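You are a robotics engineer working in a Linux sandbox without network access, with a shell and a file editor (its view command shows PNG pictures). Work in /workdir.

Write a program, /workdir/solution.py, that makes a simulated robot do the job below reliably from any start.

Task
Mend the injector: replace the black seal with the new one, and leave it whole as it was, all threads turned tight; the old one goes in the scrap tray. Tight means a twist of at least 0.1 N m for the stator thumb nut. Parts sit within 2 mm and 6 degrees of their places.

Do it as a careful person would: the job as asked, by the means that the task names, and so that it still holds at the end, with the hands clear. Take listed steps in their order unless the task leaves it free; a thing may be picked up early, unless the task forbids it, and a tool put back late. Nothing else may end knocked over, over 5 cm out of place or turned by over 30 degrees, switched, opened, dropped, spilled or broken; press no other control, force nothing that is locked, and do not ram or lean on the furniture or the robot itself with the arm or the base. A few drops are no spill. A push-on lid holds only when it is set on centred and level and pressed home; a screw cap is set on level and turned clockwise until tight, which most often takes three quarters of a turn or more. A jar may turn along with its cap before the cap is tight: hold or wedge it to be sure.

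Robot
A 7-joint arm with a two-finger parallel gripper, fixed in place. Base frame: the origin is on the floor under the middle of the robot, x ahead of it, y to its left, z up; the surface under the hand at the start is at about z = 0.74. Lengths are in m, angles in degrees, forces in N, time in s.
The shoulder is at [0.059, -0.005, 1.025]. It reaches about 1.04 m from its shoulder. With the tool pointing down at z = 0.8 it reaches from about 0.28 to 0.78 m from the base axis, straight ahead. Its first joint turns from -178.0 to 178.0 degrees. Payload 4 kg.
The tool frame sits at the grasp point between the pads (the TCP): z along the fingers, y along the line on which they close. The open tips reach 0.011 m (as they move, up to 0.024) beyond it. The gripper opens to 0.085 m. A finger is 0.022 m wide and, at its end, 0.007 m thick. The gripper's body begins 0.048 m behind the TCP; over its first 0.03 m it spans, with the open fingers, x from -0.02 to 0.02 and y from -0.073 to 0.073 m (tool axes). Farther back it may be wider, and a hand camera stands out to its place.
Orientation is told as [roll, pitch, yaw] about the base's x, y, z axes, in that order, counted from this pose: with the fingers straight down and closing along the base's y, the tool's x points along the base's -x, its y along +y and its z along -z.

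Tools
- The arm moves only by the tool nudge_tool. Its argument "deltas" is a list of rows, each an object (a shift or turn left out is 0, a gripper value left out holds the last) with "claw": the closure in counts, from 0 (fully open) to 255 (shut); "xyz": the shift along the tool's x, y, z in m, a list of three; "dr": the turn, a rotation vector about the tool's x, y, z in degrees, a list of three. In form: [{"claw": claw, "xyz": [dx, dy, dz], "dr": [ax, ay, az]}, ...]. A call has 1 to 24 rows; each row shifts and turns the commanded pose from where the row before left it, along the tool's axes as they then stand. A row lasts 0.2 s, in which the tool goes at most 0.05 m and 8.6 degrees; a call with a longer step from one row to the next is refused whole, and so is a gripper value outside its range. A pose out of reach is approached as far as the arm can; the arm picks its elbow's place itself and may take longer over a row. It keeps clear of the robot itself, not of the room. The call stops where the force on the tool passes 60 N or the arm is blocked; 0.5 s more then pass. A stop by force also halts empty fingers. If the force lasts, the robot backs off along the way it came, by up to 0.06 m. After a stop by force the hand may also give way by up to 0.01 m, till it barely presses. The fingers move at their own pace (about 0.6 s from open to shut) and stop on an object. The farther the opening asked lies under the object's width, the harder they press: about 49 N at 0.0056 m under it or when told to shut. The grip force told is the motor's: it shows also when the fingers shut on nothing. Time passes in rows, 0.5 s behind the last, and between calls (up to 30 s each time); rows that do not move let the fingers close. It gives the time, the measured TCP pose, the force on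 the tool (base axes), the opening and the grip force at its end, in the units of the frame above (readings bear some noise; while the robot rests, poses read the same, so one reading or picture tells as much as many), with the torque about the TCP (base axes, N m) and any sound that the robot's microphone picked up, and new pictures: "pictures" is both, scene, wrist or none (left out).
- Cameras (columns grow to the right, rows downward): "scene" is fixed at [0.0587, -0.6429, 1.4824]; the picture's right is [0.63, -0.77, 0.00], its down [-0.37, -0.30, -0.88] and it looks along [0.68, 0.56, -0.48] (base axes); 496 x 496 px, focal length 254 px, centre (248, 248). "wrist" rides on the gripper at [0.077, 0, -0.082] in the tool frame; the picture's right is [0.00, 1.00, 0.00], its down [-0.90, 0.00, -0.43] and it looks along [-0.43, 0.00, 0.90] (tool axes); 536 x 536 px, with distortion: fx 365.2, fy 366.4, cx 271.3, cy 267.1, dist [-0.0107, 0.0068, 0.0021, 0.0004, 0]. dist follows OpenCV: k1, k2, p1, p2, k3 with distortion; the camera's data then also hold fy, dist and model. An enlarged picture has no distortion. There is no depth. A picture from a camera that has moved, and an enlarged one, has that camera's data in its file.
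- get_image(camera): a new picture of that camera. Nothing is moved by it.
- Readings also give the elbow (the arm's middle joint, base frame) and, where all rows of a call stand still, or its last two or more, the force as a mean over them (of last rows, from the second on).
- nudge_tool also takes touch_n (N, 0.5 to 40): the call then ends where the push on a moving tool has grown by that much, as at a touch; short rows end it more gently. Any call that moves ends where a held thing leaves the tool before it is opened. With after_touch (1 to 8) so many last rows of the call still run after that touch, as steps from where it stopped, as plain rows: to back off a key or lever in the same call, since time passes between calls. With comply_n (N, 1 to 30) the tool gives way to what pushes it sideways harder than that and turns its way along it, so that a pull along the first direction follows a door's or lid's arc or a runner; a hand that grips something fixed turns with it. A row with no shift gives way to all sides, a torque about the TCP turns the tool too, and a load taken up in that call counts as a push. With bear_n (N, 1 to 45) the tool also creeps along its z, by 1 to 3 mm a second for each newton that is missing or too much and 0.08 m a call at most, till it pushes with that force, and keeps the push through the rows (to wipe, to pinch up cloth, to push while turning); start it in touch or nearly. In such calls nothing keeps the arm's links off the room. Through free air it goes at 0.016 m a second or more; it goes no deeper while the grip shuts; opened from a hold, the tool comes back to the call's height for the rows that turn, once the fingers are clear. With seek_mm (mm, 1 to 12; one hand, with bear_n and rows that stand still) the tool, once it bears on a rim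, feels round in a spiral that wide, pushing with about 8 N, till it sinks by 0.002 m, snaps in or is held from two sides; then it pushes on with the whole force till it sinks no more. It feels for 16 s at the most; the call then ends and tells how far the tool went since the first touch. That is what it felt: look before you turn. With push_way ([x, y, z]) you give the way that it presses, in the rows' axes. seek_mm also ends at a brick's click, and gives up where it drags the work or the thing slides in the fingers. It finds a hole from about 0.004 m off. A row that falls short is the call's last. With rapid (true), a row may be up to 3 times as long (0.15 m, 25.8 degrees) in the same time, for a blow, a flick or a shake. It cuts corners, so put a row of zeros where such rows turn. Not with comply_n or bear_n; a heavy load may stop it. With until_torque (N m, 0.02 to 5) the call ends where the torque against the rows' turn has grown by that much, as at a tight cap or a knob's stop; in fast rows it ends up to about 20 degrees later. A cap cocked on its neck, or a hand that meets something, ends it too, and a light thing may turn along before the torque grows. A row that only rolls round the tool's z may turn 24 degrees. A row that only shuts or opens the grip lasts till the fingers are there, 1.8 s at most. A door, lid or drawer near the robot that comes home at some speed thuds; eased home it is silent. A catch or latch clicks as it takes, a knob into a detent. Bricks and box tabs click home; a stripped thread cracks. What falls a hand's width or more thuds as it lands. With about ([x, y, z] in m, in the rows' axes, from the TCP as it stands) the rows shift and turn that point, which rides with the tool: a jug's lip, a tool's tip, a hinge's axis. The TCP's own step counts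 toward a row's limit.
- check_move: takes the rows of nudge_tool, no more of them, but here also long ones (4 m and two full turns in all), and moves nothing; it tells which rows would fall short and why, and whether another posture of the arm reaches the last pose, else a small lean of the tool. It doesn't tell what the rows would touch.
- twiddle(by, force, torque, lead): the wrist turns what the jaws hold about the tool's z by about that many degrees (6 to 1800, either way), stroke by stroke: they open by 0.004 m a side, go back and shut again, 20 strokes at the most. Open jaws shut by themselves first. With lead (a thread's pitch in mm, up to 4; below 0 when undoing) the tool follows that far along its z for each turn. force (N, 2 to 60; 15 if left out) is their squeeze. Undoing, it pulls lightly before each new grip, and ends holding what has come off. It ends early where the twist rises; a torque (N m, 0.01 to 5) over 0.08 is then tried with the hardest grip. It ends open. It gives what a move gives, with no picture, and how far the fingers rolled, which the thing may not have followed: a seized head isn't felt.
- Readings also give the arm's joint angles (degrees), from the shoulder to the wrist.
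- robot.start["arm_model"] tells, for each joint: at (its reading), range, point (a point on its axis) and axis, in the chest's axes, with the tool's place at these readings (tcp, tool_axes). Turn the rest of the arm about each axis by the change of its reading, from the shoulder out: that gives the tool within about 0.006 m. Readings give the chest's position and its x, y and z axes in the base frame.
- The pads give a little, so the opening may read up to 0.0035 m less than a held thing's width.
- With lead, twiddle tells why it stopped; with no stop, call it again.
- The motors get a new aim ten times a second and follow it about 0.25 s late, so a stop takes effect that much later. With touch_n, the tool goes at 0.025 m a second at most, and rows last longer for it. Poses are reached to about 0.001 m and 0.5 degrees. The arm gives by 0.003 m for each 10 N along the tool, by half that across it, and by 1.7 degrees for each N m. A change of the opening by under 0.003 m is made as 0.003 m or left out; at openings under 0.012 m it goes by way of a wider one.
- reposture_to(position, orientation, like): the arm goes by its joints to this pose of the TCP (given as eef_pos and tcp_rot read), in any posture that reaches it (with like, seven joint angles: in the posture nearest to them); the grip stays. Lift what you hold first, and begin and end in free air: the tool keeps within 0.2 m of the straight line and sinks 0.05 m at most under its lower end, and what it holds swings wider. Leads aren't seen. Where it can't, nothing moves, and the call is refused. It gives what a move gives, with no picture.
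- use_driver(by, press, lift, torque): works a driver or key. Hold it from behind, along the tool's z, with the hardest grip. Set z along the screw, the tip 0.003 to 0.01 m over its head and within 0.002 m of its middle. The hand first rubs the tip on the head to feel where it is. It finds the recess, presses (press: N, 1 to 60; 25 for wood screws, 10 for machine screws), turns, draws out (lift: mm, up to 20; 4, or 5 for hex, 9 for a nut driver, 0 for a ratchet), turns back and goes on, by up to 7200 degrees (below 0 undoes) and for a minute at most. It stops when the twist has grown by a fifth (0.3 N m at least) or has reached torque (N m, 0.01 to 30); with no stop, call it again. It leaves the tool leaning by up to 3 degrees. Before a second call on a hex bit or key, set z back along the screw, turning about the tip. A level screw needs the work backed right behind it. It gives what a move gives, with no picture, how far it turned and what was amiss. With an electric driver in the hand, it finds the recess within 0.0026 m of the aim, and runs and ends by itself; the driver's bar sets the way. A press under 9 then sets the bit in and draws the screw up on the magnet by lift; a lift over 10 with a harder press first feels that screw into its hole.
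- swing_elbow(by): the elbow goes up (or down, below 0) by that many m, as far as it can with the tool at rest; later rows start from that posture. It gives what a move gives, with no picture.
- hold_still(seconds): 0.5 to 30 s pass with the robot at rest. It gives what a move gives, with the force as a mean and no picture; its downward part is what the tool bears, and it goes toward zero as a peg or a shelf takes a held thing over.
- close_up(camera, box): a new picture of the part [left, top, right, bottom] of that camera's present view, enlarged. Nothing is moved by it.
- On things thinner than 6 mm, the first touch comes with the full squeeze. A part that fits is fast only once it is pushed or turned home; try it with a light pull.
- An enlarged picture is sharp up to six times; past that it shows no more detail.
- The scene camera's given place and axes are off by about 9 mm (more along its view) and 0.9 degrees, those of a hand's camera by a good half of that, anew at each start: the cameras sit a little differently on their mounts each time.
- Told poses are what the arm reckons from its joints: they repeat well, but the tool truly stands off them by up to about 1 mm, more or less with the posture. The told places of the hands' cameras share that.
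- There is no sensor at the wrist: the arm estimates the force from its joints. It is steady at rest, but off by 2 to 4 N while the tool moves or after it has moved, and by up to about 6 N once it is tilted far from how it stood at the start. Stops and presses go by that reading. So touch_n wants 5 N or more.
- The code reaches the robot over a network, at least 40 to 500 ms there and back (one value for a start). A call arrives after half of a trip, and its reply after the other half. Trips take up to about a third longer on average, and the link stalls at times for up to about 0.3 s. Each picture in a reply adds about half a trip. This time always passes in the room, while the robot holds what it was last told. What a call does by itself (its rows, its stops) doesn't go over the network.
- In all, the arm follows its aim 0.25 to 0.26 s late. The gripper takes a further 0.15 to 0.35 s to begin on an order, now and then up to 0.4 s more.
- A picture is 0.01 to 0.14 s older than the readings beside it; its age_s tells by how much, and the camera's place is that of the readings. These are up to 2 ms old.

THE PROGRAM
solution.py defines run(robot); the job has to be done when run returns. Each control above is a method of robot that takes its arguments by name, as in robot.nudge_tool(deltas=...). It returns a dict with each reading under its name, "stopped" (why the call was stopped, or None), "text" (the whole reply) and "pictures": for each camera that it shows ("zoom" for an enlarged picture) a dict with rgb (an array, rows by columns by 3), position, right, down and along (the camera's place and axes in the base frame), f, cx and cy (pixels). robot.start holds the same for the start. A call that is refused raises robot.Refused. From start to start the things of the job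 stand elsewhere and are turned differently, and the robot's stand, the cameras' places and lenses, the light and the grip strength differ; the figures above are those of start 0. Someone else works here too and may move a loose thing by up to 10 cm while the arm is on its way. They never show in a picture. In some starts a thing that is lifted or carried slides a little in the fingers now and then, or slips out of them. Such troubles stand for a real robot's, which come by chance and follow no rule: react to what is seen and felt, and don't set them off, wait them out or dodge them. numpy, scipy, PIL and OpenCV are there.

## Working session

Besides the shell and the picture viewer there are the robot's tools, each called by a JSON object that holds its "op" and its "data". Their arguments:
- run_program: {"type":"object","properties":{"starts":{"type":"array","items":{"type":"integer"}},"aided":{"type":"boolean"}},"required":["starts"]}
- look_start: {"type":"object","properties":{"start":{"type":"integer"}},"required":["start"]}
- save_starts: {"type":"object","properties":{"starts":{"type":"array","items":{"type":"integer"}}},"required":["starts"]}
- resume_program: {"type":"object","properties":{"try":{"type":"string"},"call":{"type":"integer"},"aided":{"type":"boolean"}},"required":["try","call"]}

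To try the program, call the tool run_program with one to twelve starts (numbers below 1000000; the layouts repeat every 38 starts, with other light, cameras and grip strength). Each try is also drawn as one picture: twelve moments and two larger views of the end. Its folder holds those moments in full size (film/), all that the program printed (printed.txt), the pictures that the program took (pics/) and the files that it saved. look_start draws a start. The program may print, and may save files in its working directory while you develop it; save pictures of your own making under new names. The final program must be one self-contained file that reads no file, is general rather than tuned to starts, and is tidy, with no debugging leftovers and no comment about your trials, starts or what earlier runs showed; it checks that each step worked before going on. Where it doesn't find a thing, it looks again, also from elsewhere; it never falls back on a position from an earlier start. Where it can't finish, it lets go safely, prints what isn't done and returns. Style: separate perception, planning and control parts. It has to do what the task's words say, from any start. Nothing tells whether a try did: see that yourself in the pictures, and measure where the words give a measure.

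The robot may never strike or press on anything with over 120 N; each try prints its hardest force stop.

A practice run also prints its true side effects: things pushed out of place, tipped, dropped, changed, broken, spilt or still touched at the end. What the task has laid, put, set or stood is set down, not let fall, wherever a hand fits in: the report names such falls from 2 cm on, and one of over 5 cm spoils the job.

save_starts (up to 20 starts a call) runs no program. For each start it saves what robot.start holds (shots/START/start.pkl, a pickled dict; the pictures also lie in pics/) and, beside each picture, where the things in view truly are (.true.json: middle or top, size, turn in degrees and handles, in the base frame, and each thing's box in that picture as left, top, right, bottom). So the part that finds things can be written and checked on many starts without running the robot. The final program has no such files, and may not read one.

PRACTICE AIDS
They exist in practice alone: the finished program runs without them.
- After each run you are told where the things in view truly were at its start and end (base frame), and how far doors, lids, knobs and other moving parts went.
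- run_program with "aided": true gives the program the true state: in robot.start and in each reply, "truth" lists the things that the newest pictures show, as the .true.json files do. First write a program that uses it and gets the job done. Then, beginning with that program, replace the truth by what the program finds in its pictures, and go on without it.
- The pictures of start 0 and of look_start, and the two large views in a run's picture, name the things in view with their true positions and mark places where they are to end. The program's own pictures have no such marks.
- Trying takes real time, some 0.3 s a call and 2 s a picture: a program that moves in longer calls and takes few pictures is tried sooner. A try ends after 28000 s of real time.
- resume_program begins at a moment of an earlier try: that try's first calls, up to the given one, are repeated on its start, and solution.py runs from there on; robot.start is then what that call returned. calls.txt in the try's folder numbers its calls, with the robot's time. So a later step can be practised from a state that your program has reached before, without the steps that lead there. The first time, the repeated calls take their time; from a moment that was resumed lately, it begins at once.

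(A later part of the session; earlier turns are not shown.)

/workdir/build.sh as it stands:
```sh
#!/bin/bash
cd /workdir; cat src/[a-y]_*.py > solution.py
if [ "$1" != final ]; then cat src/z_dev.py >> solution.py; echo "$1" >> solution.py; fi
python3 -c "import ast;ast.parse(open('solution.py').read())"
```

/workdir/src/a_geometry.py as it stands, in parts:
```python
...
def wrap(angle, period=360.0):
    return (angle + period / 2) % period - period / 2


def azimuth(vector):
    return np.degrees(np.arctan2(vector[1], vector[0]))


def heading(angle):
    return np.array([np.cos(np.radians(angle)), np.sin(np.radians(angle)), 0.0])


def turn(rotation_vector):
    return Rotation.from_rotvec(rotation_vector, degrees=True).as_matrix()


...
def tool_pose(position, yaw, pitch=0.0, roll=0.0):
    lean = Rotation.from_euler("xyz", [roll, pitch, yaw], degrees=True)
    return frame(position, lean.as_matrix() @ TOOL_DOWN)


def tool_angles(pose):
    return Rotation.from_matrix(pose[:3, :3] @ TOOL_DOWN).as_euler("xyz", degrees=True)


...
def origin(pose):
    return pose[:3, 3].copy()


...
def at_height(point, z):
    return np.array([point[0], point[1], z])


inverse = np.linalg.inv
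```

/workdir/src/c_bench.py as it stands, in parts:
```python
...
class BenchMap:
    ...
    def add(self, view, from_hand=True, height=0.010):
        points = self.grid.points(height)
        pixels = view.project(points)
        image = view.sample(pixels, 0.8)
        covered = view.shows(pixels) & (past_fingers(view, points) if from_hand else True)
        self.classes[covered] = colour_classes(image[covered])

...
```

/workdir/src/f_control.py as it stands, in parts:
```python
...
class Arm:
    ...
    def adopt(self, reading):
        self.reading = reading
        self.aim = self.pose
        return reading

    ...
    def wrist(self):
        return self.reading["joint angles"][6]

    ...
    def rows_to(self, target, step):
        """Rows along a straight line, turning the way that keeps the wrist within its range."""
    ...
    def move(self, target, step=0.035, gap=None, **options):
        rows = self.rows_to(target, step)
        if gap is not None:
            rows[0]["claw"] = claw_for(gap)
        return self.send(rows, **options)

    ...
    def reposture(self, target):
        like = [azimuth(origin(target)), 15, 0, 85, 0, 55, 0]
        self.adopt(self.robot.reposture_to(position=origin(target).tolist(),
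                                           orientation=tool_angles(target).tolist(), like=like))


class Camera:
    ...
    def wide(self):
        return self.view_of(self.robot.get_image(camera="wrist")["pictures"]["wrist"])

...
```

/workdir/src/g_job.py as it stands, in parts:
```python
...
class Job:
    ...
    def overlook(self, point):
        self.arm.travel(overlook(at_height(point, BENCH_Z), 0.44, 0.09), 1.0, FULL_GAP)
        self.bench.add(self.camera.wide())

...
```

```bash
cd /workdir && cat src/f_control.py src/g_job.py src/z_dev.py; cat dev/common.py
```

```text
# ======================================================================================
# Control
# ======================================================================================

ROWS_PER_CALL = 24
ROLL_PER_ROW = 23.8


def claw_for(gap):
    return int(np.clip(round(255 * (1 - gap / FULL_GAP)), 0, 255))


def roll_rows(angle, per_row=ROLL_PER_ROW):
    """Rows that roll the tool about its z; above 0 is clockwise as seen from above."""
    count = int(np.ceil(abs(angle) / per_row))
    return [{"dr": [0, 0, angle / count]}] * count


def plunge_row(depth):
    return {"xyz": [0, 0, float(depth)]}


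class Arm:
    """Moves the tool and keeps track of the pose that is commanded."""

    def __init__(self, robot):
        self.robot = robot
        self.adopt(robot.start)

    def adopt(self, reading):
        self.reading = reading
        self.aim = self.pose
        return reading

    @property
    def pose(self):
        roll, pitch, yaw = self.reading["tcp_rot"]
        return tool_pose(self.reading["eef_pos"], yaw, pitch, roll)

    @property
    def gap(self):
        return self.reading["finger_gap"]

    @property
    def wrist(self):
        return self.reading["joint angles"][6]

    def send(self, rows, **options):
        """Runs the rows; returns why they were stopped, or None."""
        for first in range(0, len(rows), ROWS_PER_CALL):
            batch = rows[first:first + ROWS_PER_CALL]
            self.reading = self.robot.nudge_tool(deltas=batch, **options)
            before = self.aim
            for row in batch:
                self.aim = self.aim @ frame(row.get("xyz", [0, 0, 0]), turn(row.get("dr", [0, 0, 0])))
            stopped = self.reading["stopped"]
            if stopped:
                way = origin(self.aim) - origin(before)
                if "row's line" in stopped and np.linalg.norm(way) > 0.1 * MM:
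                    done = (origin(self.pose) - origin(before)) @ way / (way @ way)
                    self.aim = shifted(self.aim, (done - 1) * way)
                else:
                    self.aim = self.pose
                return stopped
        return None

    def rows_to(self, target, step):
        """Rows along a straight line, turning the way that keeps the wrist within its range."""
        start, angles = origin(self.aim), tool_angles(self.aim)
        change = wrap(tool_angles(target) - angles)
        wrist = self.wrist - wrap(azimuth(origin(target)) - azimuth(start))
        if abs(wrist + change[2]) > 185:
            change[2] -= 360 * np.sign(wrist + change[2])
        shift = origin(target) - start
        count = int(np.ceil(max(np.linalg.norm(shift) / step, np.abs(change).sum() / 8.4, 1)))
        rows, last = [], self.aim
        for share in np.arange(1, count + 1) / count:
            roll, pitch, yaw = angles + share * change
            pose = tool_pose(start + share * shift, yaw, pitch, roll)
            hop = inverse(last) @ pose
            rows.append({"xyz": origin(hop).tolist(),
                         "dr": Rotation.from_matrix(hop[:3, :3]).as_rotvec(degrees=True).tolist()})
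            last = pose
        return rows

    def move(self, target, step=0.035, gap=None, **options):
        rows = self.rows_to(target, step)
        if gap is not None:
            rows[0]["claw"] = claw_for(gap)
        return self.send(rows, **options)

    def rise(self, distance, step=0.02, **options):
        return self.move(shifted(self.aim, distance * UP), step, **options)

    def travel(self, target, height, gap=None):
        """Goes to a pose by way of a safe height."""
        if self.aim[2, 3] < height - 2 * MM:
            self.rise(height - self.aim[2, 3])
        over = shifted(target, max(0.0, height - target[2, 3]) * UP)
        stopped = self.move(over, gap=gap)
        if not stopped and over[2, 3] > target[2, 3]:
            stopped = self.move(target, 0.02)
        return stopped

    def settle(self, target, tolerance=0.25 * MM, tries=7):
        """Corrects the command until the tool stands at the target, in free air."""
        for _ in range(tries):
            miss = origin(target) - origin(self.pose)
            if np.hypot(*miss[:2]) < tolerance and abs(miss[2]) < 1 * MM:
                break
            gain = 1.0 if np.linalg.norm(miss) > 2 * MM else 0.6
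            self.move(frame(origin(self.aim) + gain * miss, target[:3, :3]), 0.01)

    def lower(self, distance, force=7.0):
        """Goes straight down by at most that distance; tells whether it touched something."""
        return bool(self.rise(-distance, 0.004, touch_n=force))

    def grip(self, gap):
        self.send([{"claw": claw_for(gap)}])

    def holds(self, part):
        return part.width - 4 * MM < self.gap < part.width + 2.5 * MM

    def reposture(self, target):
        like = [azimuth(origin(target)), 15, 0, 85, 0, 55, 0]
        self.adopt(self.robot.reposture_to(position=origin(target).tolist(),
                                           orientation=tool_angles(target).tolist(), like=like))


class Camera:
    """Takes pictures with the hand's camera, in the same frame as the arm's readings."""

    def __init__(self, robot, arm):
        self.robot, self.arm = robot, arm
        self.correction = np.eye(4)
        self.lens = robot.start["pictures"]["wrist"]
        self.mount = inverse(arm.pose) @ View(self.lens).told
        self.mount[:3, 3] = CAMERA_MOUNT
        self.offsets = []

    def view_of(self, picture):
        self.offsets.append(picture["position"] - place(self.arm.pose, CAMERA_MOUNT))
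        return View(picture, self.correction, np.median(self.offsets[-15:], axis=0))

    def wide(self):
        return self.view_of(self.robot.get_image(camera="wrist")["pictures"]["wrist"])

    def zoom(self, point, size):
        """An enlarged view of a square of that size around a point."""
        whole, pose = View(self.lens), self.arm.pose @ self.mount @ self.correction
        height, width = whole.rgb.shape[:2]
        depth = (point - origin(pose)) @ pose[:3, 2]
        half = np.clip(whole.focal[0] * size / 2 / depth, width / 12, min(width, height) / 2)
        u, v = np.clip(whole.project(point, pose), half, [width - half, height - half])
        box = [int(u - half), int(v - half), int(u + half), int(v + half)]
        return self.view_of(self.robot.close_up(camera="wrist", box=box)["pictures"]["zoom"])

    def tool_in(self, view):
        """The tool's pose at the moment of a picture."""
        pose = self.arm.pose
        return shifted(pose, origin(view.told) - place(pose, CAMERA_MOUNT))


# ======================================================================================
# The job
# ======================================================================================

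CLEAR_Z = BODY_Z + NUT_SEAT + NUT.height + 8 * MM
STROKE = 305.0


class Job:
    def __init__(self, robot):
        self.robot = robot
        self.arm = Arm(robot)
        self.camera = Camera(robot, self.arm)
        self.bench = BenchMap()
        self.things = {}
        self.parked = {}
        self.stand = None
        self.held = None
        self.turned = []

    def overlook(self, point):
        self.arm.travel(overlook(at_height(point, BENCH_Z), 0.44, 0.09), 1.0, FULL_GAP)
        self.bench.add(self.camera.wide())

    def survey(self):
        glimpse = BenchMap(cell=5 * MM)
        glimpse.add(View(self.robot.start["pictures"]["scene"]), from_hand=False)
        valve = origin(glimpse.find(VALVE_PLATE, least=0.3))
        tray = origin(glimpse.find(SCRAP_TRAY, least=0.3))
        board = origin(glimpse.find(SEAL_BOARD, avoid=valve, least=0.3))
        self.arm.reposture(overlook((tray + board) / 2, 0.44, 0.09))
        self.bench.add(self.camera.wide())
        self.overlook(heading(azimuth(valve)) * 0.5)
        self.overlook(valve)
        self.things[VALVE_PLATE] = self.bench.find(VALVE_PLATE)
        self.things[SCRAP_TRAY] = self.bench.find(SCRAP_TRAY)
        self.things[SEAL_BOARD] = self.bench.find(SEAL_BOARD, avoid=origin(self.things[VALVE_PLATE]))
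        print("things", [origin(p) for p in self.things.values()])

    def calibrate(self):
        plate = self.things[VALVE_PLATE]
        pose = upright(at_height(origin(plate), BODY_Z + HEAD_SEAT), yaw_of(plate))
        sightings = []
        for swing in (None, 80, 0, -80):
            top = place(pose, 25 * MM * UP)
            if swing is None:
                self.arm.move(overlook(top, 0.17))
            else:
                self.arm.move(viewpoint(top, easy_yaw(top) + swing, 0.06, 0.035))
            view = self.camera.zoom(top, 0.12 if swing is None else 0.09)
            pose = locate(view, WHOLE_VALVE, pose, 0.025 if swing is None else 0.014, FLOATING,
                          24 if swing is None else 6, mm(-8, 0, 8) if swing is None else (0,))
            sightings.append((view, pose))
            pose = upright(origin(pose), yaw_of(pose))
        self.camera.correction, head, miss = calibrate_camera(sightings, BODY_Z + HEAD_SEAT)
        self.stand = head @ frame(-HEAD_SEAT * UP)
        print("calibrated", origin(self.camera.correction) / MM, origin(self.stand) / MM, yaw_of(self.stand), miss / MM)

    def sight(self, part, guess, yaw, spread=0.006, **options):
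        top = place(guess, part.height * UP)
        self.arm.travel(viewpoint(top, yaw), CLEAR_Z + 0.03, part.width + 0.016)
        view = self.camera.zoom(top, part.width + 2 * spread + 0.012)
        pose = locate(view, part, guess, spread, **options)
        print("sight", part.name, None if pose is None else (origin(pose) - origin(guess)) / MM)
        return guess if pose is None else pose

    def grasp(self, part, pose, yaw, gap):
        target = grip_pose(part, pose, yaw)
        over = shifted(target, (part.height - part.tips + 4 * MM) * UP)
        self.arm.move(over, gap=gap)
        self.arm.settle(over, 0.5 * MM)
        if self.arm.lower(over[2, 3] - target[2, 3], 9):
            print("touched on the way down")
        self.arm.settle(target, 0.5 * MM, 3)
        self.held = inverse(self.arm.pose) @ pose
        self.held[1, 3] = 0.0

    def inspect(self, part):
        guess = self.arm.pose @ self.held
        view = self.camera.zoom(place(guess, 0.6 * part.height * UP), part.width + 0.022)
        guess = self.camera.tool_in(view) @ self.held
        pose = locate(view, part, guess, 0.004, FLOATING, 9)
        if pose is not None:
            change = inverse(guess) @ pose
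            print("in hand", part.name, origin(change) / MM, yaw_of(change), tilt_of(change), self.arm.gap)
            return inverse(self.camera.tool_in(view)) @ pose
        print("in hand not seen", part.name, self.arm.gap)

    def stud(self, side, height):
        return self.stand @ frame([side * 21 * MM, 0, height])

    def unscrew(self, side):
        arm = self.arm
        nut = self.stud(side, NUT_SEAT)
        nut = self.sight(NUT, nut, easy_yaw(origin(nut)))
        yaw = easy_yaw(origin(nut)) - STROKE / 2
        arm.move(tool_pose(origin(grip_pose(NUT, nut, yaw)) + 0.02 * UP, yaw + 60))
        self.grasp(NUT, nut, yaw, 0.026)
        for stroke in range(20):
            level = arm.pose[2, 3]
            arm.send([{"claw": 255}, plunge_row(-4 * MM)] + roll_rows(-STROKE))
            rise = arm.pose[2, 3] - level
            print("stroke", stroke, rise / MM)
            if rise > 2.6 * MM:
                level = arm.pose[2, 3]
                arm.rise(4 * MM)
                if arm.pose[2, 3] - level > 2.5 * MM:
                    break
                arm.rise(-4 * MM)
            arm.send([plunge_row(3.4 * MM), {"claw": claw_for(0.025)}] + roll_rows(STROKE))
        self.turned.append(stroke + 1)
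        self.held = frame([0, 0, tip_reach(NUT.width) + NUT.tips], TOOL_DOWN)

    def park(self, part, key):
        arm = self.arm
        spot = parking_spot(self.bench, origin(self.stand), [origin(p) for p in self.parked.values()])
        reach = self.held[2, 3] - part.foot
        arm.rise(CLEAR_Z + reach - arm.aim[2, 3], 0.006)
        self.inspect(part)
        yaw = easy_yaw(spot) + (wrap(tool_angles(arm.aim)[2] - easy_yaw(origin(arm.aim))) if part.keyed else 0)
        arm.travel(tool_pose(spot + (reach + 0.012) * UP, yaw), CLEAR_Z + reach)
        self.inspect(part)
        touched = arm.lower(0.022, 6)
        pose = arm.pose @ self.held
        print("parked", key, touched, origin(pose) / MM, arm.gap)
        self.parked[key] = upright(at_height(origin(pose), BENCH_Z - part.foot), yaw_of(pose))
        arm.grip(part.width + 0.014)
        arm.rise(0.04)

    def take(self, part, guess, across=0.0):
        yaw = nearest_yaw(yaw_of(guess) + 90 + across, origin(guess)) if part.keyed else easy_yaw(origin(guess))
        pose = self.sight(part, guess, yaw)
        if part.keyed:
            yaw += wrap(yaw_of(pose) - yaw_of(guess), 180)
        self.grasp(part, pose, yaw, part.width + 0.014)
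        self.arm.grip(0)
        print("took", part.name, self.arm.gap)

    def look_around(self, height):
        top = place(self.stand, height * UP)
        for swing, ahead in ((0, 0.02), (90, 0.06)):
            self.arm.travel(viewpoint(top, nearest_yaw(yaw_of(self.stand) + swing, top), 0.09, ahead), CLEAR_Z + 0.03)
            self.camera.zoom(top, 0.08)

    def fit(self, part, seat, entry):
        arm = self.arm
        reach = self.held[2, 3] - part.foot
        arm.rise(0.02, 0.005)
        self.inspect(part)
        if part.keyed:
            options = [seat @ upright([0, 0, 0], half) for half in (0, 180)]
            seat = min(options, key=lambda p: abs(wrap(tool_angles(p @ inverse(self.held))[2] - easy_yaw(origin(p)))))
            yaw = tool_angles(seat @ inverse(self.held))[2]
        else:
            yaw = easy_yaw(origin(seat)) + STROKE / 2
            arm.travel(viewpoint(at_height(origin(seat), CLEAR_Z + reach), yaw - STROKE / 2, 0, 0.06), CLEAR_Z + reach)
            self.camera.zoom(place(self.stand, 0.03 * UP), 0.08)
        arm.travel(viewpoint(at_height(origin(seat), CLEAR_Z + reach), yaw, 0, 0.06 if part.keyed else 0), CLEAR_Z + reach)
        if part.keyed:
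            self.camera.zoom(place(self.stand, 0.02 * UP), 0.08)
        seen = self.inspect(part)
        if part.keyed and seen is not None:
            self.held = seen
        target = seat @ inverse(self.held) if part.keyed else tool_pose(origin(seat) + reach * UP + self.held[0, 3] * heading(yaw), yaw)
        over = shifted(target, (entry + 3 * MM) * UP)
        arm.travel(over, arm.aim[2, 3])
        arm.settle(over)
        self.camera.zoom(origin(seat) + (entry + 0.005) * UP, part.width + 0.03)
        for attempt in range(3):
            touched = arm.lower(arm.aim[2, 3] - target[2, 3] + 8 * MM, 9 if part.keyed else 6)
            short = arm.pose[2, 3] - target[2, 3]
            print("fit", part.name, touched, (origin(arm.pose) - origin(target)) / MM, arm.reading["contact_force"])
            if short < 1.5 * MM or not part.keyed:
                break
            arm.adopt(self.robot.nudge_tool(deltas=[{}] * 3, bear_n=12, seek_mm=3))
            print(arm.reading["text"][-300:], (origin(arm.pose) - origin(target)) / MM)
        self.camera.zoom(origin(seat) + 0.01 * UP, part.width + 0.03)
        if part.keyed:
            arm.lower(0.016, 20)
            print("pressed", (origin(arm.pose) - origin(target)) / MM)
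            arm.grip(part.width + 0.014)
            arm.rise(0.03)

    def screw(self):
        arm = self.arm
        for stroke in range(16):
            level = arm.pose[2, 3]
            stopped = arm.send([{"claw": 255}, plunge_row(3 * MM)])
            before = arm.aim
            stopped = arm.send(roll_rows(STROKE), until_torque=0.3)
            print("screw", stroke, (arm.pose[2, 3] - level) / MM, stopped, arm.reading["wrist_torque"])
            if stopped:
                self.robot.hold_still(seconds=1)
                arm.grip(0.025)
                arm.adopt(self.robot.twiddle(by=200, torque=0.2, lead=0.7))
                print(arm.reading["text"][-250:])
                break
            if stroke < 2:
                level = arm.pose[2, 3]
                arm.rise(7 * MM)
                print("pull", (arm.pose[2, 3] - level) / MM)
                arm.rise(-7 * MM)
            arm.send([plunge_row(-2.4 * MM), {"claw": claw_for(0.025)}] + roll_rows(-STROKE))
            if stroke % 4 == 0:
                self.camera.zoom(origin(arm.pose) - 0.02 * UP, 0.05)
        arm.rise(0.03)

    def steps(self):
        def old_seal():
            self.look_around(0.015)
            true = [t for t in TRUTH if t["name"] == "black seal"][0]
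            self.pins = wrap(true["yaw"] + 90 - yaw_of(self.stand), 180)
            print("old seal", true, self.pins)
            pose = upright(place(self.stand, SEAL_SEAT * UP), true["yaw"] + 90)
            self.take(OLD_SEAL, pose, -90 - self.pins)
            self.arm.rise(0.008, 0.002)
            self.arm.rise(CLEAR_Z + 0.025 - self.arm.aim[2, 3], 0.01)
            self.inspect(OLD_SEAL)
            tray = origin(self.things[SCRAP_TRAY])
            self.arm.travel(tool_pose(at_height(tray, CLEAR_Z + 0.025), easy_yaw(tray)), CLEAR_Z + 0.025)
            self.camera.wide()
            self.arm.rise(-0.1)
            self.arm.lower(0.04, 6)
            self.arm.grip(0.035)
            self.arm.rise(0.08)
            self.camera.wide()
            self.look_around(0.015)

        def new_seal():
            board = self.things[SEAL_BOARD]
            guess = upright(at_height(origin(board), PEDESTAL_Z))
            pose = self.sight(NEW_SEAL, guess, easy_yaw(origin(guess)), 0.02)
            self.take(NEW_SEAL, pose, -90 - self.pins)
            self.fit(NEW_SEAL, self.stand @ upright(SEAL_SEAT * UP, self.pins), PIN_TOP - SEAL_SEAT + 2 * MM)

        def off(part, seat):
            self.look_around(0.03)
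            self.take(part, self.stand @ frame(seat * UP))
            self.park(part, part.name)

        def on(part, seat):
            self.look_around(0.02)
            self.take(part, self.parked[part.name])
            self.fit(part, self.stand @ frame(seat * UP), STUD_TOP - seat)

        def nut_on(side):
            self.take(NUT, self.parked[side])
            self.fit(NUT, self.stud(side, NUT_SEAT), STUD_TOP - NUT_SEAT)
            self.screw()
            self.look_around(0.04)

        return [self.survey, self.calibrate,
                lambda: self.unscrew(1), lambda: self.park(NUT, 1),
                lambda: self.unscrew(-1), lambda: self.park(NUT, -1),
                lambda: off(HEAD, HEAD_SEAT), lambda: off(RING, RING_SEAT), old_seal, new_seal,
                lambda: on(RING, RING_SEAT), lambda: on(HEAD, HEAD_SEAT), lambda: nut_on(1)]


import builtins, inspect, json, pickle, time, traceback
np.set_printoptions(precision=2, suppress=True, linewidth=200)
TRUTH = []
LOG = open("log.txt", "w", buffering=1)
CALLS = open("trace.jsonl", "w", buffering=1)
NOTES = open("notes.pkl", "wb")
COUNT = {"calls": 0, "pics": 2, "t": 0, "t0": time.time()}

def print(*a):
    a = [round(float(x), 2) if isinstance(x, (float, np.floating)) and abs(x) > 0.1 else round(float(x), 4) if isinstance(x, (float, np.floating)) else x for x in a]
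    builtins.print("c%d p%d t%.0f r%.0f" % (COUNT["calls"], COUNT["pics"] - 1, COUNT["t"], time.time() - COUNT["t0"]), *a, file=LOG)

def note(kind, view, part, guess, score, fit):
    pickle.dump(dict(kind=kind, pic=COUNT["pics"] - 1, cam=view.pose, part=part.name, guess=guess, score=score, pose=fit.pose, support=fit.support, by=inspect.stack()[2].function, truth=list(TRUTH)), NOTES); NOTES.flush()
    print("   ", kind, part.name, score, fit.support)

class Proxy:
    def __init__(self, robot):
        self._r = robot; self.start = robot.start; self.Refused = robot.Refused
    def __getattr__(self, name):
        def call(**kw):
            rep = getattr(self._r, name)(**kw)
            COUNT["calls"] += 1; COUNT["pics"] += len(rep.get("pictures") or {}); COUNT["t"] = rep.get("t", COUNT["t"])
            if rep.get("pictures") and "truth" in rep: TRUTH[:] = rep["truth"]
            rows = kw.pop("deltas", None)
            rec = {k: v for k, v in rep.items() if k not in ("pictures", "text", "chest position", "chest axes", "elbow") and (k != "truth" or rep.get("pictures"))}
            rec.update(n=COUNT["calls"], call=name, kw=kw, rows=rows and [len(rows), rows[0]], pic=COUNT["pics"] - 1 if rep.get("pictures") else None,
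                       by=[f.function for f in inspect.stack()[1:6]], real=round(time.time() - COUNT["t0"], 1))
            CALLS.write(json.dumps(rec, default=lambda o: np.asarray(o).tolist()) + "\n")
            return rep
        return call

def run(robot):
    job = Job(Proxy(robot))
    try:
        for k, step in enumerate(job.steps()[:LIMIT]):
            print("=== step", k)
            step()
            state = {a: b for a, b in vars(job).items() if a not in ("robot", "arm", "camera", "things")}
            pickle.dump((COUNT["calls"], {a: b for a, b in state.items() if a != "bench"}, job.camera.correction, job.camera.offsets, job.arm.aim), open("state%d.pkl" % k, "wb"))
    except Exception:
        print(traceback.format_exc()); builtins.print(traceback.format_exc()[-300:])
import sys,glob,json,pickle,os
src=''.join(open(f).read() for f in sorted(glob.glob('/workdir/src/[a-y]_*.py')))
exec(compile(src,'src','exec'))
np.set_printoptions(precision=3,suppress=True,linewidth=200)
def load(f):
    p=json.load(open(f[:-4]+'.json')); p={k:(np.array(v) if isinstance(v,list) else v) for k,v in p.items()}
    p['rgb']=cv2.imread(f)[...,::-1]; return p
def draw(view,edges,pose,im=None,col=(255,0,0),k=1):
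    im=cv2.resize(view.rgb.astype(np.uint8),None,fx=k,fy=k) if im is None else im
    pts,_,_=edge_points(view,edges,pose)
    for u in view.project(place(pose,pts)):
        cv2.circle(im,tuple(np.round(((u+0.5)*k-0.5)*16).astype(int).tolist()),14,col,-1,cv2.LINE_AA,4)
    return im
def mont(ims,cols,out='/workdir/dev/a.png',size=400,labels=None):
    ims=[cv2.resize(np.clip(i,0,255).astype(np.uint8),(size,size),interpolation=cv2.INTER_AREA) for i in ims]
    if labels:
        for i,l in zip(ims,labels): cv2.putText(i,str(l),(3,14),0,0.45,(255,255,0),1)
    while len(ims)%cols: ims.append(np.zeros_like(ims[0]))
    cv2.imwrite(out,np.vstack([np.hstack(ims[i:i+cols]) for i in range(0,len(ims),cols)])[...,::-1])
def true0(s):
    th={}
    for c in ('scene','wrist'):
        for t in json.load(open(f'/workdir/shots/{s%38}/pics/000_{c}.true.json'))['things']: th[t['name']]=t
    return th
def v(*a): return np.array(a,float)*MM
def radii(view,edges,pose,reach=0.6*MM):
    """per edge: least-squares offset of radius and centre (mm) in its own plane"""
    pts,out,own=edge_points(view,edges,pose); dark=np.array([e.dark for e in edges])[own]
    found,n,w=trace_edges(view,pose,pts,out,dark,reach); res=[]
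    for k,e in enumerate(edges):
        m=(own==k)&(w>0.5)
        if m.sum()<8: res.append([np.nan]*4); continue
        f=lambda x:((view.project(place(pose,pts[m]+out[m]*x[0]*MM+v(x[1],x[2],0)))-found[m])*n[m]).sum(1)
        r=least_squares(f,[0,0,0],loss='cauchy',f_scale=0.4); res.append([e.radius/MM+r.x[0],e.middle[0]/MM+r.x[1],e.middle[1]/MM+r.x[2],np.median(abs(r.fun))])
    return np.array(res)
```

```bash
cd /workdir && ls runs | tail -8; cat runs/009_start1/log.txt | tail -15; cat runs/009_start10/log.txt; cut -c1-700 runs/009_start10/trace.jsonl | head -8; nproc; free -g
```

```text
007_start0
008_start1
008_start14
008_start36
008_start7
009_start1
009_start10
009_start37
    ~~~~~~~~~~~~~~~~~~^^^^^^^^^^^^^^^^^^^^^^^^^^^^^^^^^^^^^^^^^^
  File "solution.py", line 630, in reposture
    self.adopt(self.robot.reposture_to(position=origin(target).tolist(),
               ~~~~~~~~~~~~~~~~~~~~~~~^^^^^^^^^^^^^^^^^^^^^^^^^^^^^^^^^^
                                       orientation=tool_angles(target).tolist(), like=like))
                                       ^^^^^^^^^^^^^^^^^^^^^^^^^^^^^^^^^^^^^^^^^^^^^^^^^^^^
  File "solution.py", line 947, in call
    rep = getattr(self._r, name)(**kw)
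           ~~~~~~~~~~~~^^
Refused: it found no way there; nothing moved

c0 p1 t0 r0 === step 0
c6 p4 t17 r32 things [array([0.58, 0.38, 0.74]), array([0.45, 0.59, 0.74]), array([0.3 , 0.71, 0.74])]
c6 p4 t17 r32 === step 1
c8 p5 t23 r40     locate valve 0.8 [1.   1.   1.   1.   1.   1.   0.85]
c10 p6 t28 r46     locate valve 0.84 [1.   1.   1.   1.   1.   1.   0.85]
c12 p7 t31 r51     locate valve 0.83 [1.   1.   1.   1.   1.   1.   0.83]
c14 p8 t34 r55     locate valve 0.85 [1.   1.   1.   1.   1.   1.   0.87]
c14 p8 t34 r55 calibrated [ 1.52 -6.21 10.76] [581.92 380.57 801.39] 152.03 0.19
{"stopped": null, "t": 12.2, "eef_pos": [0.3213, 0.5395, 1.073], "tcp_rot": [0.1, 25.0, -120.7], "contact_force": [-0.5, -0.4, 0.1], "wrist_torque": [0.43, -0.21, -0.08], "finger_gap": 0.0852, "grasp_force": 0.0, "joint angles": [66.0, 22.4, 0.8, 78.6, 2.9, 54.1, -7.2], "n": 1, "call": "reposture_to", "kw": {"position": [0.3210486239206558, 0.5399454129574666, 1.0731411553089607], "orientation": [0.0, 24.999999999999996, -120.73548770192009], "like": [59.2645122980799, 15, 0, 85, 0, 55, 0]}, "rows": null, "pic": null, "by": ["reposture", "survey", "run", "<module>", "_run_code"], "real": 16.9}
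{"stopped": null, "taken": "", "truth": [{"name": "valve stand", "centre": [0.582, 0.381, 0.791], "size": [0.13, 0.1, 0.103], "yaw": -28.0, "tilt": 0, "foot_top_z": [0.74, 0.843]}, {"name": "new seal", "centre": [0.306, 0.71, 0.759], "size": [0.025, 0.025, 0.009], "yaw": -66.0, "tilt": 0, "foot_top_z": [0.755, 0.764]}, {"name": "stator ring", "centre": [0.582, 0.381, 0.811], "size": [0.055, 0.055, 0.018], "yaw": -28.0, "tilt": 0, "foot_top_z": [0.802, 0.82]}, {"name": "stator head", "centre": [0.582, 0.381, 0.827], "size": [0.055, 0.055, 0.02], "yaw": -28.0, "tilt": 0, "foot_top_z": [0.817, 0.838]}, {"name": "scrap", "top": [0.454, 0.576, 0.744], "size": [0.104, 0.084], "yaw": 151.0}, {"name
{"stopped": null, "t": 15.2, "eef_pos": [0.3149, 0.2017, 1.0733], "tcp_rot": [-0.3, 25.3, -147.5], "contact_force": [-0.7, 0.3, 0.5], "wrist_torque": [0.32, -0.23, -0.26], "finger_gap": 0.0852, "grasp_force": 0.0, "joint angles": [56.2, -15.9, 10.5, 119.8, 10.3, 51.4, -17.6], "joints allow a turn about the tool's z of": [190.0, -270.0], "n": 3, "call": "nudge_tool", "kw": {}, "rows": [10, {"xyz": [-0.026561065767281566, 0.016802644365831933, -0.012371895852783532], "dr": [-1.1198900719093885, -0.004017572490946569, 2.4230498597360666], "claw": 0}], "pic": null, "by": ["send", "move", "travel", "overlook", "survey"], "real": 22.1}
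{"stopped": null, "taken": "", "truth": [{"name": "valve stand", "centre": [0.582, 0.381, 0.791], "size": [0.13, 0.1, 0.103], "yaw": -28.0, "tilt": 0, "foot_top_z": [0.74, 0.843]}, {"name": "new seal", "centre": [0.306, 0.71, 0.759], "size": [0.025, 0.025, 0.009], "yaw": -66.0, "tilt": 0, "foot_top_z": [0.755, 0.764]}, {"name": "stator ring", "centre": [0.582, 0.381, 0.811], "size": [0.055, 0.055, 0.018], "yaw": -28.0, "tilt": 0, "foot_top_z": [0.802, 0.82]}, {"name": "stator head", "centre": [0.582, 0.381, 0.827], "size": [0.055, 0.055, 0.02], "yaw": -28.0, "tilt": 0, "foot_top_z": [0.817, 0.838]}, {"name": "scrap", "top": [0.454, 0.576, 0.744], "size": [0.104, 0.084], "yaw": 151.0}], "n": 
{"stopped": null, "t": 17.3, "eef_pos": [0.4899, 0.3128, 1.0732], "tcp_rot": [-0.2, 25.1, -147.4], "contact_force": [0.6, -0.2, -1.1], "wrist_torque": [0.3, -0.06, -0.19], "finger_gap": 0.0852, "grasp_force": 0.1, "joint angles": [50.5, 13.3, 17.4, 92.1, -4.4, 50.2, 0.3], "joints allow a turn about the tool's z of": [220.0, -190.0], "n": 5, "call": "nudge_tool", "kw": {}, "rows": [6, {"xyz": [0.03111539060319457, -4.6915796358409455e-17, 0.014509344924753642], "dr": [-4.629967959027474e-15, 8.199478346695128e-16, -6.6402655921944045e-15], "claw": 0}], "pic": null, "by": ["send", "move", "travel", "overlook", "survey"], "real": 25.7}
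{"stopped": null, "taken": "", "truth": [{"name": "valve stand", "centre": [0.582, 0.381, 0.791], "size": [0.13, 0.1, 0.103], "yaw": -28.0, "tilt": 0, "foot_top_z": [0.74, 0.843]}, {"name": "new seal", "centre": [0.306, 0.71, 0.759], "size": [0.025, 0.025, 0.009], "yaw": -66.0, "tilt": 0, "foot_top_z": [0.755, 0.764]}, {"name": "stator ring", "centre": [0.582, 0.381, 0.811], "size": [0.055, 0.055, 0.018], "yaw": -28.0, "tilt": 0, "foot_top_z": [0.802, 0.82]}, {"name": "stator head", "centre": [0.582, 0.381, 0.827], "size": [0.055, 0.055, 0.02], "yaw": -28.0, "tilt": 0, "foot_top_z": [0.817, 0.838]}, {"name": "stator thumb nut", "centre": [0.563, 0.391, 0.846], "size": [0.017, 0.017, 0.022], 
{"stopped": null, "t": 23.4, "eef_pos": [0.5541, 0.3637, 0.9082], "tcp_rot": [-0.1, 24.9, -146.9], "contact_force": [-0.7, 0.5, -0.3], "wrist_torque": [0.22, -0.27, -0.23], "finger_gap": 0.0852, "grasp_force": 0.0, "joint angles": [45.8, 33.5, 13.6, 93.7, -13.2, 29.2, 7.2], "joints allow a turn about the tool's z of": [220.0, -230.0], "n": 7, "call": "nudge_tool", "kw": {}, "rows": [6, {"xyz": [0.0007351941487616642, -0.0012038991797686531, 0.030685719433267034], "dr": [0.04398930044462369, -9.521771402502527e-15, -0.09433535923186775]}], "pic": null, "by": ["send", "move", "calibrate", "run", "<module>"], "real": 37.1}
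{"stopped": null, "2.07 times; it has an f, cx and cy of its own": "", "truth": [{"name": "valve stand", "centre": [0.582, 0.381, 0.791], "size": [0.13, 0.1, 0.103], "yaw": -28.0, "tilt": 0, "foot_top_z": [0.74, 0.843]}, {"name": "new seal", "centre": [0.306, 0.71, 0.759], "size": [0.025, 0.025, 0.009], "yaw": -66.0, "tilt": 0, "foot_top_z": [0.755, 0.764]}, {"name": "stator ring", "centre": [0.582, 0.381, 0.811], "size": [0.055, 0.055, 0.018], "yaw": -28.0, "tilt": 0, "foot_top_z": [0.802, 0.82]}, {"name": "stator head", "centre": [0.582, 0.381, 0.827], "size": [0.055, 0.055, 0.02], "yaw": -28.0, "tilt": 0, "foot_top_z": [0.817, 0.838]}, {"name": "stator thumb nut", "centre": [0.563, 0.391,
2
               total        used        free      shared  buff/cache   available
Mem:               3           0           3           0           0           3
Swap:              0           0           0
```

```bash
cd /workdir && python3 - <<'E'
import re
p='src/f_control.py'; s=open(p).read()
old=s[s.index("    def rows_to"):s.index("    def move(self")]
new='''    def rows_to(self, target, step):
        """Rows to a pose, swinging round the base and turning the way that suits the wrist."""
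        start, end, angles = origin(self.aim), origin(target), tool_angles(self.aim)
        swing = wrap(azimuth(end) - azimuth(start))
        change = wrap(tool_angles(target) - angles)
        if abs(self.wrist - swing + change[2]) > 185:
            change[2] -= 360 * np.sign(self.wrist - swing + change[2])
        shift = turn([0, 0, -swing]) @ end - start
        length = np.hypot(np.linalg.norm(shift), np.radians(swing) * max(np.hypot(*start[:2]), np.hypot(*end[:2])))
        count = int(np.ceil(max(length / step, np.abs(change).sum() / 8.4, 1)))
        rows, last = [], self.aim
        for share in np.arange(1, count + 1) / count:
            roll, pitch, yaw = angles + share * change
            pose = tool_pose(turn([0, 0, share * swing]) @ (start + share * shift), yaw, pitch, roll)
            hop = inverse(last) @ pose
            rows.append({"xyz": origin(hop).tolist(),
                         "dr": Rotation.from_matrix(hop[:3, :3]).as_rotvec(degrees=True).tolist()})
            last = pose
        return rows

'''
s=s.replace(old,new)
old=s[s.index("    def reposture"):s.index("class Camera")]
new='''    def untwist(self):
        """Brings the arm into a plain posture, with the camera on the far side of the hand."""
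        way = azimuth(origin(self.pose))
        target = tool_pose(at_height(0.48 * heading(way), 1.08), way + 180, 25)
        try:
            self.adopt(self.robot.reposture_to(position=origin(target).tolist(), like=[way, 15, 0, 85, 0, 55, 0],
                                               orientation=tool_angles(target).tolist()))
        except self.robot.Refused:
            self.move(target)


'''
s=s.replace(old,new)
open(p,'w').write(s)
p='src/g_job.py'; s=open(p).read()
s=s.replace('''        self.arm.reposture(overlook((tray + board) / 2, 0.44, 0.09))
        self.bench.add(self.camera.wide())
''','''        self.arm.untwist()
        self.overlook((tray + board) / 2)
''')
open(p,'w').write(s)
E
./build.sh "LIMIT=13"
```

```text
(no output)
```

{"op": "run_program", "data": {"starts": [0,1,10,37,5,22], "aided": true}}

```text
start 0: the program ran to its end; ended at 635 s after 312 calls; force stops 0; side effects: none; picture: runs/010_start0/film.png
truly, at the start (base frame, m): valve stand middle [0.618, -0.107, 0.791], turned -52.0 degrees; stator ring middle [0.618, -0.107, 0.811], turned -52.0 degrees; stator head middle [0.618, -0.107, 0.827], turned -52.0 degrees; stator thumb nut middle [0.605, -0.091, 0.846], turned -52.0 degrees; stator thumb nut middle [0.631, -0.124, 0.846], turned -52.0 degrees; scrap top [0.534, 0.093, 0.744], turned -164.0 degrees
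truly, at the end (base frame, m): valve stand middle [0.618, -0.107, 0.791], turned -52.0 degrees; stator ring middle [0.619, -0.107, 0.811], turned -51.0 degrees; stator head middle [0.618, -0.107, 0.827], turned -51.0 degrees; stator thumb nut middle [0.605, -0.091, 0.846], turned -56.0 degrees; stator thumb nut middle [0.481, -0.051, 0.751], turned -164.0 degrees; scrap top [0.534, 0.093, 0.744], turned -164.0 degrees; scrap tray middle [0.534, 0.093, 0.754], turned -164.0 degrees; valve leaflet middle [0.861, -0.275, 0.873], turned -95.0 degrees; seal board middle [0.553, 0.235, 0.747], turned -76.0 degrees

start 1: the program ran to its end; ended at 592 s after 313 calls; force stops 0; side effects: none; picture: runs/010_start1/film.png
truly, at the start (base frame, m): valve stand middle [0.194, 0.611, 0.791], turned -46.0 degrees; new seal middle [-0.155, 0.527, 0.759], turned 12.0 degrees; stator ring middle [0.194, 0.611, 0.811], turned -46.0 degrees; stator head middle [0.194, 0.611, 0.827], turned -46.0 degrees; stator thumb nut middle [0.179, 0.626, 0.846], turned -46.0 degrees; stator thumb nut middle [0.209, 0.596, 0.846], turned -46.0 degrees; scrap top [-0.005, 0.557, 0.744], turned 118.0 degrees
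truly, at the end (base frame, m): valve stand middle [0.194, 0.612, 0.791], turned -46.0 degrees; stator ring middle [0.195, 0.611, 0.811], turned -45.0 degrees; stator head middle [0.194, 0.612, 0.827], turned -47.0 degrees; stator thumb nut middle [0.179, 0.627, 0.846], turned -84.0 degrees; stator thumb nut middle [0.3, 0.501, 0.751], turned 170.0 degrees; black seal middle [-0.003, 0.558, 0.748], turned -90.0 degrees; scrap top [-0.005, 0.557, 0.744], turned 118.0 degrees; scrap tray middle [-0.005, 0.557, 0.754], turned 118.0 degrees; valve leaflet middle [0.363, 0.83, 0.873], turned -6.0 degrees; seal board middle [-0.155, 0.527, 0.747], turned 12.0 degrees

start 10: the program ran to its end; ended at 677 s after 328 calls; force stops 1, the hardest at 62 N; side effects: none; picture: runs/010_start10/film.png
truly, at the start (base frame, m): valve stand middle [0.582, 0.381, 0.791], turned -28.0 degrees; new seal middle [0.306, 0.71, 0.759], turned -66.0 degrees; stator ring middle [0.582, 0.381, 0.811], turned -28.0 degrees; stator head middle [0.582, 0.381, 0.827], turned -28.0 degrees; scrap top [0.454, 0.576, 0.744], turned 151.0 degrees
truly, at the end (base frame, m): valve stand middle [0.594, 0.387, 0.791], turned -27.0 degrees; stator ring middle [0.594, 0.387, 0.821], turned -26.0 degrees; stator head middle [0.595, 0.387, 0.842], turned -26.0 degrees; stator thumb nut middle [0.43, 0.431, 0.751], turned 115.0 degrees; black seal middle [0.446, 0.587, 0.748], turned 52.0 degrees; scrap top [0.454, 0.576, 0.744], turned 151.0 degrees; scrap tray middle [0.454, 0.576, 0.754], turned 151.0 degrees; valve leaflet middle [0.837, 0.516, 0.873], turned -56.0 degrees

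start 37: the program ran to its end; ended at 627 s after 312 calls; force stops 0; side effects: none; picture: runs/010_start37/film.png
truly, at the start (base frame, m): valve stand middle [0.147, 0.397, 0.791], turned -22.0 degrees; new seal middle [-0.175, 0.573, 0.759], turned -4.0 degrees; stator ring middle [0.147, 0.397, 0.811], turned -22.0 degrees; stator head middle [0.147, 0.397, 0.827], turned -22.0 degrees; stator thumb nut middle [0.127, 0.405, 0.846], turned -22.0 degrees; stator thumb nut middle [0.166, 0.389, 0.846], turned -22.0 degrees; scrap top [0.008, 0.538, 0.744], turned 5.0 degrees; scrap tray middle [0.008, 0.538, 0.754], turned 5.0 degrees
truly, at the end (base frame, m): valve stand middle [0.147, 0.397, 0.791], turned -22.0 degrees; stator ring middle [0.147, 0.397, 0.811], turned -23.0 degrees; stator head middle [0.147, 0.397, 0.827], turned -22.0 degrees; stator thumb nut middle [0.128, 0.405, 0.845], turned -42.0 degrees; stator thumb nut middle [0.305, 0.374, 0.751], turned -153.0 degrees; black seal middle [0.008, 0.545, 0.748], turned -91.0 degrees; scrap top [0.008, 0.537, 0.744], turned 5.0 degrees; scrap tray middle [0.008, 0.537, 0.754], turned 5.0 degrees; seal board middle [-0.175, 0.573, 0.747], turned -4.0 degrees

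start 5: the program ran to its end; ended at 654 s after 306 calls; force stops 0; side effects: none; picture: runs/010_start5/film.png
truly, at the start (base frame, m): valve stand middle [0.597, 0.343, 0.791], turned -45.0 degrees; new seal middle [0.368, 0.605, 0.759], turned -7.0 degrees; stator ring middle [0.597, 0.343, 0.811], turned -45.0 degrees; stator head middle [0.597, 0.343, 0.827], turned -45.0 degrees; stator thumb nut middle [0.582, 0.358, 0.846], turned -45.0 degrees; stator thumb nut middle [0.611, 0.328, 0.846], turned -45.0 degrees; scrap top [0.49, 0.504, 0.744], turned -39.0 degrees
truly, at the end (base frame, m): valve stand middle [0.597, 0.343, 0.791], turned -45.0 degrees; stator ring middle [0.597, 0.343, 0.811], turned -46.0 degrees; stator head middle [0.597, 0.343, 0.827], turned -45.0 degrees; stator thumb nut middle [0.582, 0.358, 0.846], turned -64.0 degrees; stator thumb nut middle [0.554, 0.203, 0.751], turned 176.0 degrees; black seal middle [0.494, 0.511, 0.748], turned 46.0 degrees; scrap top [0.49, 0.504, 0.744], turned -39.0 degrees; scrap tray middle [0.49, 0.504, 0.754], turned -39.0 degrees; seal board middle [0.368, 0.605, 0.747], turned -7.0 degrees; valve leaflet middle [0.953, 0.471, 0.873], turned -35.0 degrees

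start 22: the program ran to its end; ended at 0 s after 0 calls; force stops 0; side effects: none; picture: runs/010_start22/film.png
truly, at the start (base frame, m): valve stand middle [0.601, 0.386, 0.791], turned -40.0 degrees; stator ring middle [0.601, 0.386, 0.811], turned -40.0 degrees; stator head middle [0.601, 0.386, 0.827], turned -40.0 degrees; stator thumb nut middle [0.585, 0.399, 0.846], turned -40.0 degrees; stator thumb nut middle [0.617, 0.372, 0.846], turned -40.0 degrees; scrap top [0.527, 0.54, 0.744], turned 137.0 degrees; scrap tray middle [0.527, 0.54, 0.754], turned 137.0 degrees; seal board middle [0.365, 0.628, 0.747], turned -20.0 degrees
truly, at the end (base frame, m): valve stand middle [0.601, 0.386, 0.791], turned -40.0 degrees; stator ring middle [0.601, 0.386, 0.811], turned -40.0 degrees; stator head middle [0.601, 0.386, 0.827], turned -40.0 degrees; stator thumb nut middle [0.585, 0.399, 0.846], turned -40.0 degrees; stator thumb nut middle [0.617, 0.372, 0.846], turned -40.0 degrees; scrap top [0.527, 0.54, 0.744], turned 137.0 degrees; scrap tray middle [0.527, 0.54, 0.754], turned 137.0 degrees; seal board middle [0.365, 0.628, 0.747], turned -20.0 degrees
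.py", line 969, in run
    step()
    ~~~~^^
  File "solution.py", line 703, in survey
    board = origin(glimpse.find(SEAL_BOARD, avoid=valve, least=0.3))
  File "solution.py", line 74, in origin
    return pose[:3, 3].copy()
           ~~~~^^^^^^^
TypeError: 'NoneType' object is not subscriptable
```

```bash
cd /workdir; cut -c1-260 runs/010_start0/log.txt
```

```text
c0 p1 t0 r0 === step 0
c7 p4 t18 r28 things [array([ 0.62, -0.11,  0.74]), array([0.53, 0.09, 0.74]), array([0.54, 0.21, 0.74])]
c7 p4 t18 r28 === step 1
c9 p5 t22 r34     locate valve 0.77 [1.   1.   1.   1.   1.   1.   0.82]
c11 p6 t27 r41     locate valve 0.84 [1.  1.  1.  1.  1.  1.  0.8]
c13 p7 t30 r46     locate valve 0.83 [1.   1.   1.   1.   1.   1.   0.83]
c15 p8 t34 r52     locate valve 0.82 [1.   1.   1.   1.   0.89 1.   0.86]
c15 p8 t34 r52 calibrated [-1.62  2.87 -9.63] [ 617.   -107.13  801.69] 127.59 0.21
c15 p8 t34 r52 === step 2
c17 p9 t38 r57     locate thumb nut 0.68 [1.   0.37]
c17 p9 t38 r57 sight thumb nut [0.82 0.06 1.89]
c22 p9 t53 r91 stroke 0 1.2
c24 p9 t65 r126 stroke 1 0.7
c26 p9 t76 r161 stroke 2 0.5
c28 p9 t88 r192 stroke 3 1.3
c30 p9 t101 r220 stroke 4 1.2
c32 p9 t112 r247 stroke 5 0.6
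c34 p9 t124 r273 stroke 6 4.7
c35 p9 t125 r276 === step 3
c37 p10 t126 r281     locate thumb nut 0.65 [1.   0.48]
c37 p10 t126 r281 in hand thumb nut [-0.13 -0.54 -0.34] 0.0043 0.99 0.0155
c40 p11 t134 r296     locate thumb nut 0.35 [0.65 0.5 ]
c40 p11 t134 r296 in hand thumb nut [-0.27 -0.61 -0.34] -0.0046 1.25 0.0155
c41 p11 t136 r300 parked 1 True [ 511.62 -203.13  740.71] 0.0155
c43 p11 t139 r303 === step 4
c46 p12 t142 r309     locate thumb nut 0.68 [1.   0.44]
c46 p12 t142 r309 sight thumb nut [ 0.74 -0.14  1.92]
c51 p12 t158 r342 stroke 0 1.3
c53 p12 t169 r373 stroke 1 0.7
c55 p12 t182 r405 stroke 2 0.8
c57 p12 t194 r432 stroke 3 1.2
c59 p12 t206 r458 stroke 4 0.7
c61 p12 t218 r482 stroke 5 0.8
c63 p12 t230 r507 stroke 6 3.1
c64 p12 t232 r511 === step 5
c66 p13 t234 r515     locate thumb nut 0.64 [1.   0.45]
c66 p13 t234 r515 in hand thumb nut [-0.52 -0.36 -0.99] 0.0008 0.52 0.0155
c69 p14 t240 r530     locate thumb nut 0.28 [0.49 0.58]
c69 p14 t240 r530 in hand not seen thumb nut 0.0155
c70 p14 t243 r533 parked -1 True [479.53 -51.01 741.81] 0.0155
c72 p14 t245 r536 === step 6
c80 p17 t255 r550     locate stator head 0.74 [1.   1.   1.   1.   0.25 0.14 0.97]
c80 p17 t255 r550 sight stator head [-0.09 -0.2  -0.07]
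c85 p17 t263 r559 took stator head 0.0548
c87 p18 t265 r565     locate stator head 0.66 [1.   1.   1.   1.   0.19 0.24 0.57]
c87 p18 t265 r565 in hand stator head [ 0.38  0.01 -0.19] -0.0926 0.59 0.0548
c90 p19 t270 r575     locate stator head 0.76 [1.   1.   1.   1.   0.43 0.21 0.64]
c90 p19 t270 r575 in hand stator head [ 0.43 -0.2  -0.28] -0.13 0.68 0.0548
c91 p19 t273 r579 parked stator head True [663.89  25.22 743.12] 0.0548
c93 p19 t276 r582 === step 7
c101 p22 t287 r598     locate stator ring 0.6 [0.29 0.54 0.87 0.8 ]
c101 p22 t287 r598 sight stator ring [ 0.03 -0.35 -0.1 ]
c112 p22 t301 r612 took stator ring 0.0548
c114 p23 t304 r620     locate stator ring 0.68 [0.44 0.82 0.88 0.92]
c114 p23 t304 r620 in hand stator ring [0.22 0.39 0.02] 0.018 0.32 0.0548
c117 p24 t308 r628     locate stator ring 0.74 [0.36 0.89 0.87 0.72]
c117 p24 t308 r628 in hand stator ring [0.33 0.36 0.03] -0.0082 0.29 0.0548
c118 p24 t311 r632 parked stator ring True [ 601.29 -251.01  739.99] 0.0548
c120 p24 t314 r636 === step 8
c125 p26 t322 r646 old seal {'name': 'black seal', 'centre': [0.618, -0.107, 0.812], 'size': [0.025, 0.025, 0.009], 'yaw': -52.0, 'tilt': 0, 'foot_top_z': [0.808, 0.817]} -89.59
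c128 p27 t326 r652     locate black seal 0.74 [0.82 0.93 0.83 0.79]
c128 p27 t326 r652 sight black seal [ 0.01 -0.21 -1.48]
c134 p27 t334 r660 took black seal 0.0248
c137 p28 t338 r667     locate black seal 0.76 [0.89 0.89 0.68 1.  ]
c137 p28 t338 r667 in hand black seal [ 0.14 -0.18  0.42] 0.0802 0.4 0.0248
c149 p32 t355 r694 === step 9
c152 p33 t360 r700     locate new seal 0.46 [0.39 1.   0.15 0.09]
c152 p33 t360 r700 sight new seal None
c156 p34 t367 r707     locate new seal 0.14 [0.11 0.11 0.04 0.13]
c156 p34 t367 r707 sight new seal None
c165 p34 t378 r718 took new seal 0.0
c167 p35 t380 r721     locate new seal 0.26 [0.27 0.22 0.08 0.  ]
c167 p35 t380 r721 in hand not seen new seal 0.0
c171 p37 t386 r730     locate new seal 0.26 [0.19 0.18 0.11 0.  ]
c171 p37 t386 r730 in hand not seen new seal 0.0
c182 p38 t399 r745 fit new seal True [-0.96  0.64 -1.39] [-1.5, -0.8, 2.8]
c184 p39 t402 r750 pressed [-0.46 -0.06 -1.39]
c186 p39 t404 r753 === step 10
c194 p42 t414 r766     locate stator ring 0.84 [0.19 0.96 0.93 0.65]
c194 p42 t414 r766 sight stator ring [-0.07  0.24 -0.33]
c201 p42 t423 r777 took stator ring 0.0548
c203 p43 t425 r781     locate stator ring 0.59 [0.32 0.86 0.88 0.91]
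c203 p43 t425 r781 in hand stator ring [ 0.26  0.22 -0.68] -0.12 0.33 0.0548
c207 p45 t429 r790     locate stator ring 0.58 [0.37 0.86 0.9  1.  ]
c207 p45 t429 r790 in hand stator ring [ 0.5   0.14 -0.79] -0.23 0.38 0.0548
c216 p46 t441 r808 fit stator ring True [ 0.06 -0.49 -0.31] [-2.7, -2.0, 2.3]
c218 p47 t444 r814 pressed [ 0.16 -0.39 -1.41]
c220 p47 t446 r817 === step 11
c228 p50 t458 r833     locate stator head 0.88 [0.79 0.93 1.   1.   0.5  0.82 0.98]
c228 p50 t458 r833 sight stator head [ 0.01  0.4  -0.58]
c235 p50 t468 r844 took stator head 0.0548
c237 p51 t470 r849     locate stator head 0.78 [1.   1.   1.   1.   0.42 0.19 0.63]
c237 p51 t470 r849 in hand stator head [ 0.44 -1.11  0.36] 0.33 0.87 0.0548
c241 p53 t474 r859     locate stator head 0.69 [0.29 0.39 0.68 1.   0.29 0.82 0.83]
c241 p53 t474 r859 in hand stator head [ 0.25 -0.66  0.17] -0.5 0.31 0.0548
c248 p54 t484 r876 fit stator head True [-0.5   0.12  0.3 ] [-2.4, -2.2, -0.3]
c250 p55 t486 r883 pressed [-0.2  -0.08 -0.3 ]
c252 p55 t488 r887 === step 12
c256 p56 t494 r894     locate thumb nut 0.68 [1.   0.38]
c256 p56 t494 r894 sight thumb nut [0.46 0.12 0.87]
c264 p56 t504 r904 took thumb nut 0.0155
c266 p57 t505 r909     locate thumb nut 0.24 [0.54 0.58]
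c266 p57 t505 r909 in hand not seen thumb nut 0.0155
c271 p59 t514 r930     locate thumb nut 0.62 [1.   0.45]
c271 p59 t514 r930 in hand thumb nut [-0.37 -0.51  0.65] 0.002 1.07 0.0155
c277 p60 t521 r942 fit thumb nut True [ 0.07 -0.51  5.48] [-1.3, -1.2, 0.8]
c280 p61 t527 r960 screw 0 -0.9 None [0.51, 0.03, -0.04]
c281 p61 t528 r962 pull 0.0
c286 p62 t542 r988 screw 1 -0.9 None [0.36, -0.2, -0.03]
c287 p62 t543 r992 pull 0.0
c291 p62 t557 r1017 screw 2 -0.5 None [0.43, -0.12, 0.03]
c294 p62 t570 r1042 screw 3 -1.2 None [0.52, -0.25, 0.02]
c297 p62 t584 r1077 screw 4 -0.7 None [0.17, 0.21, 0.03]
c301 p63 t597 r1107 screw 5 -0.9 None [0.44, -0.31, 0.06]
c304 p63 t612 r1146 screw 6 -1.0 stopped in row 13: the torque grew by the amount asked; the commanded pose is now the measured one [0.43, -0.25, 0.15]
c307 p63 t627 r1174  80.1, -54.7, 79.4, -120.5]
elbow: [0.395, 0.1352, 1.2411]
chest position: [-0.0, 0.0, 1.0248]
chest axes: [[1.0, 0.0, 0.0], [0.0, 1.0, 0.0], [0.0, 0.0, 1.0]]
fingers rolled: 2.0
strokes: 2
stopped: the twist at the wrist rose to the torque asked for
```

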